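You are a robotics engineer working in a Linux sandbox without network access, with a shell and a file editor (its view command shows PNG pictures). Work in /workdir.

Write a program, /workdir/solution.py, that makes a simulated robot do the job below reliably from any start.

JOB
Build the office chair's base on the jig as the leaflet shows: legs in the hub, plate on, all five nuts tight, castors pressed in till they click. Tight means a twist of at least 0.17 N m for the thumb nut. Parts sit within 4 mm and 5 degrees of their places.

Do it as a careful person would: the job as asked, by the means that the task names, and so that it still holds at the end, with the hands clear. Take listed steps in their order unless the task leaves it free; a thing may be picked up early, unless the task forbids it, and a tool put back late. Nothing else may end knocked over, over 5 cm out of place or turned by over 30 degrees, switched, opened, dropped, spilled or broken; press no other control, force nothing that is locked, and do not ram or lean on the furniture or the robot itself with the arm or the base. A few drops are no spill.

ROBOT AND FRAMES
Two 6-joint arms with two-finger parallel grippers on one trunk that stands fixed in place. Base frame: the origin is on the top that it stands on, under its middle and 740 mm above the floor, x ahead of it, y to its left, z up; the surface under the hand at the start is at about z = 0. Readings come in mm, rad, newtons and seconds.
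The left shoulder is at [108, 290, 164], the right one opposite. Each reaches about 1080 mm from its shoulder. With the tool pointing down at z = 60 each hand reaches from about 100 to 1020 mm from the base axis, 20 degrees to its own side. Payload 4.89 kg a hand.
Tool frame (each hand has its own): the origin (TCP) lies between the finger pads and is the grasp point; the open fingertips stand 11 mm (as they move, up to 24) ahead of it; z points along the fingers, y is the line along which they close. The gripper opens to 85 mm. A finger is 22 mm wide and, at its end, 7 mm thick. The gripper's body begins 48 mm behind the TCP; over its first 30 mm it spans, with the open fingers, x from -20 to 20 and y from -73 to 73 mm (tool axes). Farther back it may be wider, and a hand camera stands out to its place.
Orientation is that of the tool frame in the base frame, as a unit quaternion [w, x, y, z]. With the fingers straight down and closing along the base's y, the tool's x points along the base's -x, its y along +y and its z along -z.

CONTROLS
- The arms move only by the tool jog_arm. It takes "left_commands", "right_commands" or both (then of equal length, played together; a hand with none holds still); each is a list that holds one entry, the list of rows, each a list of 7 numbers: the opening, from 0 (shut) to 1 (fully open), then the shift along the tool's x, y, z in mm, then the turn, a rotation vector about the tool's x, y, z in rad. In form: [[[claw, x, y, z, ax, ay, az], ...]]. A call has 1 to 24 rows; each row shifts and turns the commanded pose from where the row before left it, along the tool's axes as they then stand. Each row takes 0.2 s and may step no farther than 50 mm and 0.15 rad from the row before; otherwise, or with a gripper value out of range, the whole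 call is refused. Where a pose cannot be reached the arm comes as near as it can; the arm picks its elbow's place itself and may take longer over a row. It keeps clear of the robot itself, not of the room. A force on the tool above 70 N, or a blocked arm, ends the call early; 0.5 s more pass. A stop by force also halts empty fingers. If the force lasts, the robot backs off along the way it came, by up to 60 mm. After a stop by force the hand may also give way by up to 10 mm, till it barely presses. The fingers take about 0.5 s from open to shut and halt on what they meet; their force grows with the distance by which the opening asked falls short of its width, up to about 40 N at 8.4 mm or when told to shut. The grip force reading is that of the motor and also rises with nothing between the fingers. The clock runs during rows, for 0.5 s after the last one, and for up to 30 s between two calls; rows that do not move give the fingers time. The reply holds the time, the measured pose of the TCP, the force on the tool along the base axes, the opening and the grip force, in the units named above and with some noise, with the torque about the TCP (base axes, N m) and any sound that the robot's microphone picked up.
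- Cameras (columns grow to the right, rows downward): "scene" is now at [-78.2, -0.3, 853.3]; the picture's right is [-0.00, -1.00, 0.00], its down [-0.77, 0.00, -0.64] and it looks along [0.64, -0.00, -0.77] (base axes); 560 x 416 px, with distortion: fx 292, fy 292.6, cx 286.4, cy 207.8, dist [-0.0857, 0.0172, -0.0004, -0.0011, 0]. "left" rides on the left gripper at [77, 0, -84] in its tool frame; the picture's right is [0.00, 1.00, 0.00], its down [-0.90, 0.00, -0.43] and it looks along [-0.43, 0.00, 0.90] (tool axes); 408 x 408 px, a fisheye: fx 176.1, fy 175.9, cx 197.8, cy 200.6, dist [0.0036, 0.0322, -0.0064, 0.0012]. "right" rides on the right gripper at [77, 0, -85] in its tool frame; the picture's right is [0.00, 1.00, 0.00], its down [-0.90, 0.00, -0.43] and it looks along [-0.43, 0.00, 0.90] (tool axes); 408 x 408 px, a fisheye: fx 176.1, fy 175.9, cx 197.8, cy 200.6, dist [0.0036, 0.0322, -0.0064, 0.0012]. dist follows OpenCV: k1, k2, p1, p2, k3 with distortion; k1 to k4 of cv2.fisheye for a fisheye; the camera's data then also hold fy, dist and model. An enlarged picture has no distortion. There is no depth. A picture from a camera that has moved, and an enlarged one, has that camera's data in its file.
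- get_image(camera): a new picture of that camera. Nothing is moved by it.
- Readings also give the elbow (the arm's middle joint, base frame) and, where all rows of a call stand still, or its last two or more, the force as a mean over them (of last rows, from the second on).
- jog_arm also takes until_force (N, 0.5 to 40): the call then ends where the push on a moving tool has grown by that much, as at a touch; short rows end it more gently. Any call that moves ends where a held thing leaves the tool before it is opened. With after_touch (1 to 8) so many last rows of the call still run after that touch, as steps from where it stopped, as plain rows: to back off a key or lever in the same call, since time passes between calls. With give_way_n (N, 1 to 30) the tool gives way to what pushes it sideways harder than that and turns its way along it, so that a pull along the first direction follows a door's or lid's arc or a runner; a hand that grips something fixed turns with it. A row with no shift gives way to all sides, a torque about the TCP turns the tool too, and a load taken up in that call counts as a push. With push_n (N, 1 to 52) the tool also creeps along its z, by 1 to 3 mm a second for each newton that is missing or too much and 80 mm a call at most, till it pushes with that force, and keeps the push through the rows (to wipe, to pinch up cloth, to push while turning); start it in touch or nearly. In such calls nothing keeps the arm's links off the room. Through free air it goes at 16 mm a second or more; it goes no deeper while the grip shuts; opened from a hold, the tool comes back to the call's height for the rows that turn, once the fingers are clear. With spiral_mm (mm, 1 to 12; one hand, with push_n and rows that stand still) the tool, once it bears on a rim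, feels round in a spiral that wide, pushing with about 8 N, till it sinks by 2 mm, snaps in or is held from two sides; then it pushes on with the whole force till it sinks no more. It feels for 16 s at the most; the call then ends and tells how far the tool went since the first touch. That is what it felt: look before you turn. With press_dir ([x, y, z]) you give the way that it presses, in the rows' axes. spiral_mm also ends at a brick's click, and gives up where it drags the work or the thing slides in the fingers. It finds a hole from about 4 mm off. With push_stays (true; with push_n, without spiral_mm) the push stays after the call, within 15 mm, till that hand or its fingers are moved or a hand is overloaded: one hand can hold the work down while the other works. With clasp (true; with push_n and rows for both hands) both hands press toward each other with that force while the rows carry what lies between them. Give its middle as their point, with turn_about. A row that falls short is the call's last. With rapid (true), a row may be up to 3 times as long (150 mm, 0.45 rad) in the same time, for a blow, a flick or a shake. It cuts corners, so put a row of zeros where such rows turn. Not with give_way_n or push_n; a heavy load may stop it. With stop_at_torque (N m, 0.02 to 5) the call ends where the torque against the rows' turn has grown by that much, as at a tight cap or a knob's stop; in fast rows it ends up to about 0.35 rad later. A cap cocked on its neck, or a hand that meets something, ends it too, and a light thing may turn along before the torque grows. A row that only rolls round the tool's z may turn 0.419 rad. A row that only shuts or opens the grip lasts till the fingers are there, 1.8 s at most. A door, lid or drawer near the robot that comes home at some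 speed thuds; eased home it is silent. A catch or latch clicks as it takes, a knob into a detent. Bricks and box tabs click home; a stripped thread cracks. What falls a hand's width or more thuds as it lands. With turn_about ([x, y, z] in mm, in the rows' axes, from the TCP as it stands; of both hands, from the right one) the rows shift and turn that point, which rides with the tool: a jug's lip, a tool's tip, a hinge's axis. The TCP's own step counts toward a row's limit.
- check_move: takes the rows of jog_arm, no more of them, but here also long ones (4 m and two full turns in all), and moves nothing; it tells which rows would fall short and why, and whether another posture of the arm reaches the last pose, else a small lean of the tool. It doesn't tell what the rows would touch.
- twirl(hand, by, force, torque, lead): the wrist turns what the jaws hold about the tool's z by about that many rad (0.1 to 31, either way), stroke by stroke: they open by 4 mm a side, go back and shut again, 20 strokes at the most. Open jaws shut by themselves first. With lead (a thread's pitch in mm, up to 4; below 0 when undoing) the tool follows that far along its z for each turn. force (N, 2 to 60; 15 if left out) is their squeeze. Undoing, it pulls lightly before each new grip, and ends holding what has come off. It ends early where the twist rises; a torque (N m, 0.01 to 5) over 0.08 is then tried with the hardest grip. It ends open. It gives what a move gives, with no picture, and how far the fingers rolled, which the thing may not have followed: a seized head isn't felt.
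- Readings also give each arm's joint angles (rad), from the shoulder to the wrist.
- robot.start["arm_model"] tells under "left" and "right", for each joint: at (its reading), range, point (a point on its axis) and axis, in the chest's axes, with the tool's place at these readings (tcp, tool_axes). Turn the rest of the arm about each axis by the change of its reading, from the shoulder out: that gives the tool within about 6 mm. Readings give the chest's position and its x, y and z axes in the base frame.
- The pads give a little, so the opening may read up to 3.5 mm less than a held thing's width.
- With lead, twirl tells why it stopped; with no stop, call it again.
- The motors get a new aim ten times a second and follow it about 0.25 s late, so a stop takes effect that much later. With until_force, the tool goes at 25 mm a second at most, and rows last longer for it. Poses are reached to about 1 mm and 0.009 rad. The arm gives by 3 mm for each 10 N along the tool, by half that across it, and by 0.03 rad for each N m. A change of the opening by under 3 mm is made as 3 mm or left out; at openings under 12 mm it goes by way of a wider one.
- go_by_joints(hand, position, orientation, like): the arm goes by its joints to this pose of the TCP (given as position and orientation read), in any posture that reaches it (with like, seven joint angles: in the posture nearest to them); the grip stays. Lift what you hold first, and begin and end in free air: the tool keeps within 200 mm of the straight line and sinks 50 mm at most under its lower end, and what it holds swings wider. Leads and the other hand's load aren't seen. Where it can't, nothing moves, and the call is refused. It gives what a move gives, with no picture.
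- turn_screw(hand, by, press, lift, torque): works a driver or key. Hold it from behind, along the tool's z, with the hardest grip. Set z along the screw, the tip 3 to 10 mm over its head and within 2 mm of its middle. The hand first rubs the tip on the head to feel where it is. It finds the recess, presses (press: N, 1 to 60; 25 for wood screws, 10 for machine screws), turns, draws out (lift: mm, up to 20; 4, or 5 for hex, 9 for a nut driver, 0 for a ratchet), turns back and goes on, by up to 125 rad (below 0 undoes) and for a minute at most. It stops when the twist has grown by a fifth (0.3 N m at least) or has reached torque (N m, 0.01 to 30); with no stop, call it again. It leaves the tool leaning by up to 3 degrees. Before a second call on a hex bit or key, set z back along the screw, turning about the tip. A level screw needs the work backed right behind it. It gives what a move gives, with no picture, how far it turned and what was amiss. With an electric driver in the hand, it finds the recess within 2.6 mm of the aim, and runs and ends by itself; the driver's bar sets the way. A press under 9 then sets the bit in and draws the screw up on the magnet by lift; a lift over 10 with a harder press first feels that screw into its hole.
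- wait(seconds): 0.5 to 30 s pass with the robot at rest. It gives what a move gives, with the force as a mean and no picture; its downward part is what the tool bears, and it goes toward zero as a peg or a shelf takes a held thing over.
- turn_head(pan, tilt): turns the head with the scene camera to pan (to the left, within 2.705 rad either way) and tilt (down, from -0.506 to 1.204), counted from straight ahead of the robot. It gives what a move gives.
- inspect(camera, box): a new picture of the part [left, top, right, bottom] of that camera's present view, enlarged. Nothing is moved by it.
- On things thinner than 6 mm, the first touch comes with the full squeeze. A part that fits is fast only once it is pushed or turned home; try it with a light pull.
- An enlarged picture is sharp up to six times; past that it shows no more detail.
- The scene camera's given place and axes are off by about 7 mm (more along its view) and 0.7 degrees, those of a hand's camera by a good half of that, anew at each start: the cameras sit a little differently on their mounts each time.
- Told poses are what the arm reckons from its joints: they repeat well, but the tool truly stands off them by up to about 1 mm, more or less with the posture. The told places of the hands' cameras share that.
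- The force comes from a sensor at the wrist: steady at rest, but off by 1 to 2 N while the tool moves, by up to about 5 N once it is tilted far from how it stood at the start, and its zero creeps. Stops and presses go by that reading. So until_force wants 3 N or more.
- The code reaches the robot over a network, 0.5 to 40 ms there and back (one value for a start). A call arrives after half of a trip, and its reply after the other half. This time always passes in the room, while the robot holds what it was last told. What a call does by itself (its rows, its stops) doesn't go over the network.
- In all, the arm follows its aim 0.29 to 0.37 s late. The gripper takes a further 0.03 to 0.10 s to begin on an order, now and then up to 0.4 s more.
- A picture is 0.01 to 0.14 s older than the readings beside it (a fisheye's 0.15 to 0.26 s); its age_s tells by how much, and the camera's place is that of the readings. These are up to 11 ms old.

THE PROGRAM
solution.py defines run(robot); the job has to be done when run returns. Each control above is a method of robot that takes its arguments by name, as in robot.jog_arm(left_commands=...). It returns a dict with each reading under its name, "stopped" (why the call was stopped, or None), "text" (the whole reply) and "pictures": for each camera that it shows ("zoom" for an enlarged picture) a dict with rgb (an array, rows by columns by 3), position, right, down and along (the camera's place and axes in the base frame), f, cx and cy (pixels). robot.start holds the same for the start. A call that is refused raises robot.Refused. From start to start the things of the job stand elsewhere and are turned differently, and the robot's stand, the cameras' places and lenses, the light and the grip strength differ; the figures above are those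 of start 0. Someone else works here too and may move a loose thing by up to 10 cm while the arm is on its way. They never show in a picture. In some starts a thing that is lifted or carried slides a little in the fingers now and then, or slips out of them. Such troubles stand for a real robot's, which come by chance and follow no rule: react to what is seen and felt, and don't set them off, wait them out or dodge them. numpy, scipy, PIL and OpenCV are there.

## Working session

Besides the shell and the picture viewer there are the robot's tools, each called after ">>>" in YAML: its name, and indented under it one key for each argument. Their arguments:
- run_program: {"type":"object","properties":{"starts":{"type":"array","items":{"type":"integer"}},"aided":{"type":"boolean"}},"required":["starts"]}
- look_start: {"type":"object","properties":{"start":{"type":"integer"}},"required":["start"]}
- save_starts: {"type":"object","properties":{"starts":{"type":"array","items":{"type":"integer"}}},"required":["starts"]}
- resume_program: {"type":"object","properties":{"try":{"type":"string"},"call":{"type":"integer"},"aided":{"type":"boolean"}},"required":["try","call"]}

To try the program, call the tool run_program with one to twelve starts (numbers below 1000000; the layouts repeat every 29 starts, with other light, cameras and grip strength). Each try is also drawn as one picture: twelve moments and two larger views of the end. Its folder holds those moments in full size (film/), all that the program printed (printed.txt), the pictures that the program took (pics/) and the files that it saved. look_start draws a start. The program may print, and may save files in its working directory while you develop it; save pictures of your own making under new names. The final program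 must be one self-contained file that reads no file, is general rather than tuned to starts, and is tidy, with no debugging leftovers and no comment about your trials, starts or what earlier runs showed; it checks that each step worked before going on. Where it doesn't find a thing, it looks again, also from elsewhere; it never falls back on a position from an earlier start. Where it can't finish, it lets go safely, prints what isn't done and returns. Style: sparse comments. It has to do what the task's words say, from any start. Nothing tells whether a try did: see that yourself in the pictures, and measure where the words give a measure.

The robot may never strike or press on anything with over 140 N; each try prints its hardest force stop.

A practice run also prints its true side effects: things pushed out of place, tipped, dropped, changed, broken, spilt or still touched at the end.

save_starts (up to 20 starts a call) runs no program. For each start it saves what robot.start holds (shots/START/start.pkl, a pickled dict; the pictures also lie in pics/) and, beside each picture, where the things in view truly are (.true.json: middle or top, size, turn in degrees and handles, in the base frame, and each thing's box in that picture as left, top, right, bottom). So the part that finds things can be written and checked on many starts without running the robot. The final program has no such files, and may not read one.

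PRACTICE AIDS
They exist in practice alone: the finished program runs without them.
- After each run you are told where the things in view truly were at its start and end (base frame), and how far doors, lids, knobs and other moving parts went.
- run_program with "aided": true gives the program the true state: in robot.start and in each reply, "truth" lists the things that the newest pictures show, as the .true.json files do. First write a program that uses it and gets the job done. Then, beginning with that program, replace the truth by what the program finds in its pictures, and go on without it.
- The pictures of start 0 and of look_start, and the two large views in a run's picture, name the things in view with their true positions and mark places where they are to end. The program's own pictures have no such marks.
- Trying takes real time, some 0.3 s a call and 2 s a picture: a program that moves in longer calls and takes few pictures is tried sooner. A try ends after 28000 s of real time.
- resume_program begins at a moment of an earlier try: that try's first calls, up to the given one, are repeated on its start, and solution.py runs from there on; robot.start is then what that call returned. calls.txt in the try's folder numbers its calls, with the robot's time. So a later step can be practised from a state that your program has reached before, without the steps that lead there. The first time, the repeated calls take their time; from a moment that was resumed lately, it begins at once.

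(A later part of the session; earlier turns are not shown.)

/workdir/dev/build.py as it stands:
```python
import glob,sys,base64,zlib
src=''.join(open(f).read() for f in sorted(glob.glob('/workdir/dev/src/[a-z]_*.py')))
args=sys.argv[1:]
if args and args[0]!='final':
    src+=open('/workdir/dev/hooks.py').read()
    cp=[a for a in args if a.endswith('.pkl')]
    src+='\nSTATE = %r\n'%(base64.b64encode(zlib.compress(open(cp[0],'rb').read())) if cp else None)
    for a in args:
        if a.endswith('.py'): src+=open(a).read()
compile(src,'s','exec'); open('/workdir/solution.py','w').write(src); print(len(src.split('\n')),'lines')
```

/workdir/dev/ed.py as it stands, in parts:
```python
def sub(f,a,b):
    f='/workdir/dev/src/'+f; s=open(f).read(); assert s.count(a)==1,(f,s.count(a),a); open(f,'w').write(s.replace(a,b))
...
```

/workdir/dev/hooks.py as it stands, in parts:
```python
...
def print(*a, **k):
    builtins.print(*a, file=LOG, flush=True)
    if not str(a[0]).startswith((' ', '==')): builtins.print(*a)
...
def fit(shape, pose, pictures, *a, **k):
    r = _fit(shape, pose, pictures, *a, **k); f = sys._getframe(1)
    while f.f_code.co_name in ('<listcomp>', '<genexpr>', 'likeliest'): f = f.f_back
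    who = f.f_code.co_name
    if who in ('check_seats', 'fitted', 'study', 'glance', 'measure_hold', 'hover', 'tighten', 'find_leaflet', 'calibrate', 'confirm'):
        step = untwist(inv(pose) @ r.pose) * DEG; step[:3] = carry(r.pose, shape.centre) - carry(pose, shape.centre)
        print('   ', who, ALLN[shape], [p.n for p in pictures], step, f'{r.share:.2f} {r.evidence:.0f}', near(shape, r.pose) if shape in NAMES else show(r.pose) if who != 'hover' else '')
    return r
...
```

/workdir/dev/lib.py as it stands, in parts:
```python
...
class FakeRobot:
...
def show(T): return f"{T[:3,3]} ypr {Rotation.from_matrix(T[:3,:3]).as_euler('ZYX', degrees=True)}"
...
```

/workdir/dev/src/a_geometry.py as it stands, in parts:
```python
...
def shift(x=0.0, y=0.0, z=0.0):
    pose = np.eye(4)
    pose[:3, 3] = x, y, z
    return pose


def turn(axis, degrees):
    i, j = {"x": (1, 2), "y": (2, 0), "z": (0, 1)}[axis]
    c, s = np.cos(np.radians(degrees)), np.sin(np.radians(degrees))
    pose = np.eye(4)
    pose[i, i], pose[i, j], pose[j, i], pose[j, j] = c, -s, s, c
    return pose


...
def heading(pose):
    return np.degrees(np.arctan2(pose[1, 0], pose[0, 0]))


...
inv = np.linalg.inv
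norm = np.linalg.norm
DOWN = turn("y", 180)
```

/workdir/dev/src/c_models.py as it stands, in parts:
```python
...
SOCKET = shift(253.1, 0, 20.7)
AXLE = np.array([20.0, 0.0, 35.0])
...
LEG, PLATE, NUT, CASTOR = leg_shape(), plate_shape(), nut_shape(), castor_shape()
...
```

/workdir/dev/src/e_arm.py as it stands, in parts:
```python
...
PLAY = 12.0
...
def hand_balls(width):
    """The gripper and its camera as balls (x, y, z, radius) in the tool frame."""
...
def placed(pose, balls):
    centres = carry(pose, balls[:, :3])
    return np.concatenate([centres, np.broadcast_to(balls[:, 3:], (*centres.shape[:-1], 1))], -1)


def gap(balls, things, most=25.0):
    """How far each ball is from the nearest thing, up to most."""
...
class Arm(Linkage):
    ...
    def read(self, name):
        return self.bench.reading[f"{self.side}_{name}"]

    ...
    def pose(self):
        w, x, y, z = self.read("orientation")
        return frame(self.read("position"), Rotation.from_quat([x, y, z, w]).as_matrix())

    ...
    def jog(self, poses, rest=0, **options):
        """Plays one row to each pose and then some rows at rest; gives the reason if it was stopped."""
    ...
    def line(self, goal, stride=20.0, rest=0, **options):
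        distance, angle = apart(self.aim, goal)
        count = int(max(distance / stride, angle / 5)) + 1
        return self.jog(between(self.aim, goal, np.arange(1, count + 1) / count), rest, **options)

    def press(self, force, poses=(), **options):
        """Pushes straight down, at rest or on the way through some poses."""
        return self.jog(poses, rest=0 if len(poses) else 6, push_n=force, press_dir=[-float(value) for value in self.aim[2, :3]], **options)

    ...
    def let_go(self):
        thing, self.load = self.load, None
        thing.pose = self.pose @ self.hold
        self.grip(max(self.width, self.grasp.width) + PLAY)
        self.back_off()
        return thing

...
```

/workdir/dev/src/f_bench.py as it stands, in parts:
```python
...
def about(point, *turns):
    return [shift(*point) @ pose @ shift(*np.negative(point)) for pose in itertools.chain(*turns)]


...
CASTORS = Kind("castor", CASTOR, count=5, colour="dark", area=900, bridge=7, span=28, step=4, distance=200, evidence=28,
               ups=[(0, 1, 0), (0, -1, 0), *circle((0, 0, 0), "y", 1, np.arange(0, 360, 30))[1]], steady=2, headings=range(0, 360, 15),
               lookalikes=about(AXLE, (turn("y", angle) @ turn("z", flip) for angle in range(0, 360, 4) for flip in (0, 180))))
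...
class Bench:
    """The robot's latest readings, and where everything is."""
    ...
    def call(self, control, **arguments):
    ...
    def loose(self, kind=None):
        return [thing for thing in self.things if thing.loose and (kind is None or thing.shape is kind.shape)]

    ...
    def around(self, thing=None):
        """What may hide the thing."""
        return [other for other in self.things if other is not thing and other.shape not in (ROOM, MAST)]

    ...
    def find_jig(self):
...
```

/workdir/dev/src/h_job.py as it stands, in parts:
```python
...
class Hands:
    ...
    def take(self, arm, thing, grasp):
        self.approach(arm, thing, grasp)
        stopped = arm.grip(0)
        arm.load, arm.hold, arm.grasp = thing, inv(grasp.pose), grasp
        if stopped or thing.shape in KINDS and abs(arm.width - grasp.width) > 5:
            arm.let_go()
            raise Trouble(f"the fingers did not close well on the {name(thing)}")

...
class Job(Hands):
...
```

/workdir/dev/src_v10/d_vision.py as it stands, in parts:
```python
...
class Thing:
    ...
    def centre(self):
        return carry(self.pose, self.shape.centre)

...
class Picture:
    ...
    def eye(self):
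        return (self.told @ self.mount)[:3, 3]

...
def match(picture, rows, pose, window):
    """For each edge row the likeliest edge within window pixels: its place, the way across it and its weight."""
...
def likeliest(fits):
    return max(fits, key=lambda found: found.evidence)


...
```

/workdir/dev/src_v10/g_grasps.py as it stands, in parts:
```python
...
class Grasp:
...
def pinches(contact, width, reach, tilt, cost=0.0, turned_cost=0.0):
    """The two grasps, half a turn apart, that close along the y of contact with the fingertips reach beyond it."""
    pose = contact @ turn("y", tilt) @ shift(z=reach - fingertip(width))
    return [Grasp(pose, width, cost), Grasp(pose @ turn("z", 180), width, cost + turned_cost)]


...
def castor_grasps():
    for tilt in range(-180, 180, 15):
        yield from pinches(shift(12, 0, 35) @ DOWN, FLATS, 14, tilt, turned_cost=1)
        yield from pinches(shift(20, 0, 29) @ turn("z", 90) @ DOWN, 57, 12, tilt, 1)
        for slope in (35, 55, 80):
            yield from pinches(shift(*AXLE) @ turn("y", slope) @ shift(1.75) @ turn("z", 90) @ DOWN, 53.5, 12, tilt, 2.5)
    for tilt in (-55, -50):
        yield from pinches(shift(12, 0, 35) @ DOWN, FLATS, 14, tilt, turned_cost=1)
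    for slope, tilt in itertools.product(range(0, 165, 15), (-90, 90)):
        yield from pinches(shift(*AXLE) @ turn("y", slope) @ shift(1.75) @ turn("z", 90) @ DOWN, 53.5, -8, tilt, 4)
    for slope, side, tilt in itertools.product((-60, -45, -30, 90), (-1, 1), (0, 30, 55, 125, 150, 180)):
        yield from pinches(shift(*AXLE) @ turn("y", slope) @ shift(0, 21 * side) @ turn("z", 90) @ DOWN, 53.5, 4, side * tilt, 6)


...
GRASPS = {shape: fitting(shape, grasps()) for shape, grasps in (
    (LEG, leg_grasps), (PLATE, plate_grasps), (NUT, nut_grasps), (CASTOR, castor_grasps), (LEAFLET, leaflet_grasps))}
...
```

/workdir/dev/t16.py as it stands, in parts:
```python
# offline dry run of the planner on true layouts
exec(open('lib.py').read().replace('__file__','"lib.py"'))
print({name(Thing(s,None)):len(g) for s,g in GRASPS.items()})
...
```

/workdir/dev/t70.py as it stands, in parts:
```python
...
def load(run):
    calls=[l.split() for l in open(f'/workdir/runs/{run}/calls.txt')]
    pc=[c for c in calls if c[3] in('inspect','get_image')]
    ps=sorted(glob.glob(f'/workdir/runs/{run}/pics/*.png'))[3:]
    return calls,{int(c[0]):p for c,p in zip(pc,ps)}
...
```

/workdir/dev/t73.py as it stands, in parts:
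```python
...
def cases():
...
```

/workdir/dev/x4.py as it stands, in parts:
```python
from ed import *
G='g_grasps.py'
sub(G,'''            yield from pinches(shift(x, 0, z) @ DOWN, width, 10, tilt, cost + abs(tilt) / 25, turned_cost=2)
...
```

>>> resume_program:
  try: "053_start76"
  call: 476
  aided: true

```text
start 76: the program crashed; ended at 1763 s after 29 calls; force stops 0; side effects: none; picture: runs/054_start76/film.png
truly, at the start (base frame, mm): base leg middle [740.0, -506.0, 17.0], turned 90.0 degrees; base leg middle [660.0, -506.0, 17.0], turned 90.0 degrees; base leg middle [580.0, -506.0, 17.0], turned 90.0 degrees; base leg middle [500.0, -506.0, 17.0], turned 90.0 degrees; base leg middle [420.0, -506.0, 17.0], turned 90.0 degrees; clamp plate middle [773.0, 411.0, 9.0], turned -146.0 degrees; twin-wheel castor middle [816.0, 223.0, 24.0], turned -159.0 degrees; thumb nut middle [563.0, 314.0, 11.0], turned -148.0 degrees; twin-wheel castor middle [491.0, 129.0, 24.0], turned 118.0 degrees; thumb nut middle [584.0, 380.0, 11.0], turned 166.0 degrees; twin-wheel castor middle [796.0, 54.0, 24.0], turned 136.0 degrees; thumb nut middle [373.0, 137.0, 11.0], turned -119.0 degrees; twin-wheel castor middle [736.0, 146.0, 24.0], turned -149.0 degrees; thumb nut middle [239.0, 246.0, 11.0], turned -47.0 degrees; twin-wheel castor middle [383.0, -90.0, 24.0], turned -91.0 degrees; thumb nut middle [483.0, 356.0, 11.0], turned 103.0 degrees
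truly, at the end (base frame, mm): base leg middle [769.0, -106.0, 51.0], turned -1.0 degrees; base leg middle [491.0, -15.0, 51.0], turned 144.0 degrees; base leg middle [490.0, -195.0, 51.0], turned -144.0 degrees; base leg middle [663.0, 43.0, 51.0], turned 72.0 degrees; base leg middle [662.0, -252.0, 51.0], turned -72.0 degrees; clamp plate middle [615.0, -105.0, 71.0], turned 162.0 degrees; twin-wheel castor middle [869.0, -128.0, 103.0], turned -85.0 degrees; thumb nut middle [661.0, -139.0, 76.0], turned 59.0 degrees; twin-wheel castor middle [491.0, 129.0, 24.0], turned 118.0 degrees; thumb nut middle [558.0, -105.0, 76.0], turned -31.0 degrees; twin-wheel castor middle [796.0, 54.0, 24.0], turned 136.0 degrees; thumb nut middle [597.0, -51.0, 76.0], turned 72.0 degrees; twin-wheel castor middle [643.0, 334.0, 24.0], turned 60.0 degrees; thumb nut middle [597.0, -159.0, 76.0], turned 132.0 degrees; twin-wheel castor middle [383.0, -90.0, 24.0], turned -91.0 degrees; thumb nut middle [661.0, -72.0, 76.0], turned 164.0 degrees
grasp 334 13.1 53.5 [15.2 34.8 43.3] ypr [-125.5  -45.2 -134.8]
grasp 335 13.1 53.5 [15.2 34.8 43.3] ypr [ 54.5  45.2 134.8]
res 334 lead 0 before -1/0 shut -7/2 8N -8/1 click False after -9/0
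res 334 lead 5 before -9/0 shut -85/0 8N -85/0 click False after -85/0
Traceback (most recent call last):
  File "solution.py", line 2080, in run
    job.approach(L, c, Grasp(turn('z', lead) @ g.pose, g.width, g.cost)); L.grip(0); out += [yaw('shut')]
    ~~~~~~~~~~~~^^^^^^^^^^^^^^^^^^^^^^^^^^^^^^^^^^^^^^^^^^^^^^^^^^^^^^^^
  File "solution.py", line 1369, in approach
    raise Trouble(f"the {name(thing)} is no longer where it was")
<run_path>.Trouble: the castor is no longer where it was
```

```bash
cd /workdir/dev && cat > exp81.py <<'EOF'
def run(robot):
    job = Job(robot); b = job.bench; L = b.left
    c = min(b.loose(CASTORS), key=lambda t: norm(t.centre[:2] - (816, 223))); seat = b.hub.pose @ SOCKET @ shift(z=3); c.pose = seat
    for a in b.arms: a.aim = a.pose
    L.claw = L.width / 85
    def yaw(label):
        b.call('get_image', camera='left')
        t = min((t for t in b.reading['truth'] if 'castor' in t['name']), key=lambda t: norm(t['centre'] - c.centre))
        return f"{label} {t['yaw']:.0f}/{t['tilt']}"
    def align(arm):
        picture = arm.picture(c.centre, CASTOR.radius + 12)
        found = likeliest(fit(CASTOR, seat @ turn('z', a), [picture], (1.5, 1.5, 1.5, 1, 1, 5), (3, 1.5, 0.8), b.around(c), seat) for a in (-6, 0, 6))
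        angle = heading(inv(found.pose) @ seat)
        print('seen', round(-angle, 1), round(found.share, 2), yaw('true'), arm.read('ft_force'))
        if abs(angle) > 1:
            arm.line(about(found.pose[:3, 3], [turn('z', angle)])[0] @ arm.aim, rest=2)
            print(yaw('corrected'), arm.read('ft_force'))
    gs = GRASPS[CASTOR]
    for k in (334, 335, 334, 335):
        g = gs[k]; c.pose = seat; print('grasp', k, yaw('before'))
        job.take(L, c, Grasp(turn('z', 3) @ g.pose, g.width, g.cost)); align(L)
        L.press(8); align(L)
        L.press(2); L.let_go(); print(yaw('after'), b.clicked)
    c.pose = seat; job.take(L, c, Grasp(turn('z', 3) @ g.pose, g.width, g.cost))
    for force in range(8, 53, 4):
        align(L); L.press(force); print('pressed', force, b.clicked)
        if b.clicked: break
    L.press(2); print(yaw('clicked'), b.clicked)
    poses = np.array(about(seat[:3, 3], (turn('z', a) for a in (3, 6, 9, 12)))) @ L.aim
    r = L.jog(poses, rest=2); print(yaw('turned'), r, L.read('ft_torque'), L.read('ft_force'))
    L.let_go(); print(yaw('let go'))
EOF
python3 build.py dev ../runs/053_start76/cp_castor1.pkl exp81.py
```

```text
2095 lines
```

>>> resume_program:
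  try: "053_start76"
  call: 476
  aided: true

```text
start 76: the program crashed; ended at 1742 s after 8 calls; force stops 0; side effects: none; picture: runs/055_start76/film.png
truly, at the start (base frame, mm): base leg middle [740.0, -506.0, 17.0], turned 90.0 degrees; base leg middle [660.0, -506.0, 17.0], turned 90.0 degrees; base leg middle [580.0, -506.0, 17.0], turned 90.0 degrees; base leg middle [500.0, -506.0, 17.0], turned 90.0 degrees; base leg middle [420.0, -506.0, 17.0], turned 90.0 degrees; clamp plate middle [773.0, 411.0, 9.0], turned -146.0 degrees; twin-wheel castor middle [816.0, 223.0, 24.0], turned -159.0 degrees; thumb nut middle [563.0, 314.0, 11.0], turned -148.0 degrees; twin-wheel castor middle [491.0, 129.0, 24.0], turned 118.0 degrees; thumb nut middle [584.0, 380.0, 11.0], turned 166.0 degrees; twin-wheel castor middle [796.0, 54.0, 24.0], turned 136.0 degrees; thumb nut middle [373.0, 137.0, 11.0], turned -119.0 degrees; twin-wheel castor middle [736.0, 146.0, 24.0], turned -149.0 degrees; thumb nut middle [239.0, 246.0, 11.0], turned -47.0 degrees; twin-wheel castor middle [383.0, -90.0, 24.0], turned -91.0 degrees; thumb nut middle [483.0, 356.0, 11.0], turned 103.0 degrees
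truly, at the end (base frame, mm): base leg middle [769.0, -107.0, 51.0], turned -1.0 degrees; base leg middle [491.0, -15.0, 51.0], turned 144.0 degrees; base leg middle [490.0, -195.0, 51.0], turned -144.0 degrees; base leg middle [663.0, 43.0, 51.0], turned 72.0 degrees; base leg middle [662.0, -252.0, 51.0], turned -72.0 degrees; clamp plate middle [615.0, -105.0, 71.0], turned 162.0 degrees; twin-wheel castor middle [876.0, -126.0, 103.0], turned -66.0 degrees; thumb nut middle [661.0, -139.0, 76.0], turned 59.0 degrees; twin-wheel castor middle [491.0, 129.0, 24.0], turned 118.0 degrees; thumb nut middle [558.0, -105.0, 76.0], turned -31.0 degrees; twin-wheel castor middle [796.0, 54.0, 24.0], turned 136.0 degrees; thumb nut middle [597.0, -51.0, 76.0], turned 72.0 degrees; twin-wheel castor middle [643.0, 334.0, 24.0], turned 60.0 degrees; thumb nut middle [597.0, -159.0, 76.0], turned 132.0 degrees; twin-wheel castor middle [383.0, -90.0, 24.0], turned -91.0 degrees; thumb nut middle [661.0, -72.0, 76.0], turned 164.0 degrees
grasp 334 before -1/0
Traceback (most recent call last):
  File "solution.py", line 2084, in run
    job.take(L, c, Grasp(turn('z', 3) @ g.pose, g.width, g.cost)); align(L)
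    ~~~~~~~~^^^^^^^^^^^^^^^^^^^^^^^^^^^^^^^^^^^^^^^^^^^^^^^^^^^^^
  File "solution.py", line 2014, in g
    print(f'  {method} #{NCALL[0]}', text(*a)); r = f(*a, **k)
                                                    ~^^^^^^^^^
  File "solution.py", line 1380, in take
    raise Trouble(f"the fingers did not close well on the {name(thing)}")
<run_path>.Trouble: the fingers did not close well on the castor
```

```bash
cd /workdir/dev && sed -i "s/turn('z', 3)/turn('z', 5.5)/g; s/for k in (334, 335, 334, 335)/for k in (335, 334, 335)/" exp81.py && python3 build.py dev ../runs/053_start76/cp_castor1.pkl exp81.py; cat ../runs/04[4-9]*/printed.txt ../runs/05[0-3]*/printed.txt | sed 's/^[a-z ]*[0-9]*: //' | sort | uniq -c | sort -rn | cut -c1-150 | head -30; ls -d ../runs/04[4-9]* ../runs/05[0-3]* | wc -l
```

```text
2095 lines
     94 dropped on purpose
     67 The base is built.
     48 the left arm has no clear way
     42 a castor is missing
     23 no hand gets at the leg
     21 a clamp plate is missing
     18 a leg is missing
     17 there is no way to take a leg to its seat
     15 the castor has rolled between the fingers
     13 the castor is no longer where it was
     10 the leg is caught
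     10 the leg does not go into its seat
      9 the left hand has lost its load
      7 the thumb nut is no longer where it was
      7 the fingers did not close well on the thumb nut
      7 Not done: thumb nut 1, thumb nut 2, thumb nut 3, thumb nut 4, thumb nut 5, castor 1, castor 2, castor 3, castor 4, castor 5
      6 the right hand has lost its load
      6 no castor could be brought to its seat
      5 no leg could be brought to its seat
      4 Not done: leg 4, leg 5, clamp plate, thumb nut 1, thumb nut 2, thumb nut 3, thumb nut 4, thumb nut 5, castor 1, castor 2, castor 3, castor 4, 
      4 Not done: castor 5
      3 the right arm was stopped: stopped in row 10 (right hand): the held thing left the tool; the commanded pose is now the measured one
      3 the left arm was stopped: stopped in row 6 (left hand): the held thing left the tool; the commanded pose is now the measured one
      3 the left arm was stopped: stopped in row 5 (left hand): the held thing left the tool; the commanded pose is now the measured one
      3 the left arm was stopped: stopped in row 10 (left hand): the held thing left the tool; the commanded pose is now the measured one
      3 the castor does not go into its seat
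      2 the right arm was stopped: stopped in row 9 (right hand): the held thing left the tool; the commanded pose is now the measured one
      2 the right arm was stopped: stopped in row 7 (right hand): the held thing left the tool; the commanded pose is now the measured one
      2 the right arm was stopped: stopped in row 19 (right hand): the held thing left the tool; the commanded pose is now the measured one
      2 the leg does not lie in its seat
91
```

>>> resume_program:
  try: "053_start76"
  call: 476
  aided: true

```text
start 76: the program crashed; ended at 1736 s after 7 calls; force stops 0; side effects: none; picture: runs/056_start76/film.png
truly, at the start (base frame, mm): base leg middle [740.0, -506.0, 17.0], turned 90.0 degrees; base leg middle [660.0, -506.0, 17.0], turned 90.0 degrees; base leg middle [580.0, -506.0, 17.0], turned 90.0 degrees; base leg middle [500.0, -506.0, 17.0], turned 90.0 degrees; base leg middle [420.0, -506.0, 17.0], turned 90.0 degrees; clamp plate middle [773.0, 411.0, 9.0], turned -146.0 degrees; twin-wheel castor middle [816.0, 223.0, 24.0], turned -159.0 degrees; thumb nut middle [563.0, 314.0, 11.0], turned -148.0 degrees; twin-wheel castor middle [491.0, 129.0, 24.0], turned 118.0 degrees; thumb nut middle [584.0, 380.0, 11.0], turned 166.0 degrees; twin-wheel castor middle [796.0, 54.0, 24.0], turned 136.0 degrees; thumb nut middle [373.0, 137.0, 11.0], turned -119.0 degrees; twin-wheel castor middle [736.0, 146.0, 24.0], turned -149.0 degrees; thumb nut middle [239.0, 246.0, 11.0], turned -47.0 degrees; twin-wheel castor middle [383.0, -90.0, 24.0], turned -91.0 degrees; thumb nut middle [483.0, 356.0, 11.0], turned 103.0 degrees
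truly, at the end (base frame, mm): base leg middle [769.0, -107.0, 51.0], turned -1.0 degrees; base leg middle [491.0, -15.0, 51.0], turned 144.0 degrees; base leg middle [490.0, -195.0, 51.0], turned -144.0 degrees; base leg middle [663.0, 43.0, 51.0], turned 72.0 degrees; base leg middle [662.0, -252.0, 51.0], turned -72.0 degrees; clamp plate middle [615.0, -105.0, 71.0], turned 162.0 degrees; twin-wheel castor middle [877.0, -126.0, 103.0], turned -60.0 degrees; thumb nut middle [661.0, -139.0, 76.0], turned 59.0 degrees; twin-wheel castor middle [491.0, 129.0, 24.0], turned 118.0 degrees; thumb nut middle [558.0, -105.0, 76.0], turned -31.0 degrees; twin-wheel castor middle [796.0, 54.0, 24.0], turned 136.0 degrees; thumb nut middle [597.0, -51.0, 76.0], turned 72.0 degrees; twin-wheel castor middle [643.0, 334.0, 24.0], turned 60.0 degrees; thumb nut middle [597.0, -159.0, 76.0], turned 132.0 degrees; twin-wheel castor middle [383.0, -90.0, 24.0], turned -91.0 degrees; thumb nut middle [661.0, -72.0, 76.0], turned 164.0 degrees
grasp 335 before -1/0
Traceback (most recent call last):
  File "solution.py", line 2084, in run
    job.take(L, c, Grasp(turn('z', 5.5) @ g.pose, g.width, g.cost)); align(L)
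    ~~~~~~~~^^^^^^^^^^^^^^^^^^^^^^^^^^^^^^^^^^^^^^^^^^^^^^^^^^^^^^^
  File "solution.py", line 2014, in g
    print(f'  {method} #{NCALL[0]}', text(*a)); r = f(*a, **k)
                                                    ~^^^^^^^^^
  File "solution.py", line 1380, in take
    raise Trouble(f"the fingers did not close well on the {name(thing)}")
<run_path>.Trouble: the fingers did not close well on the castor
```

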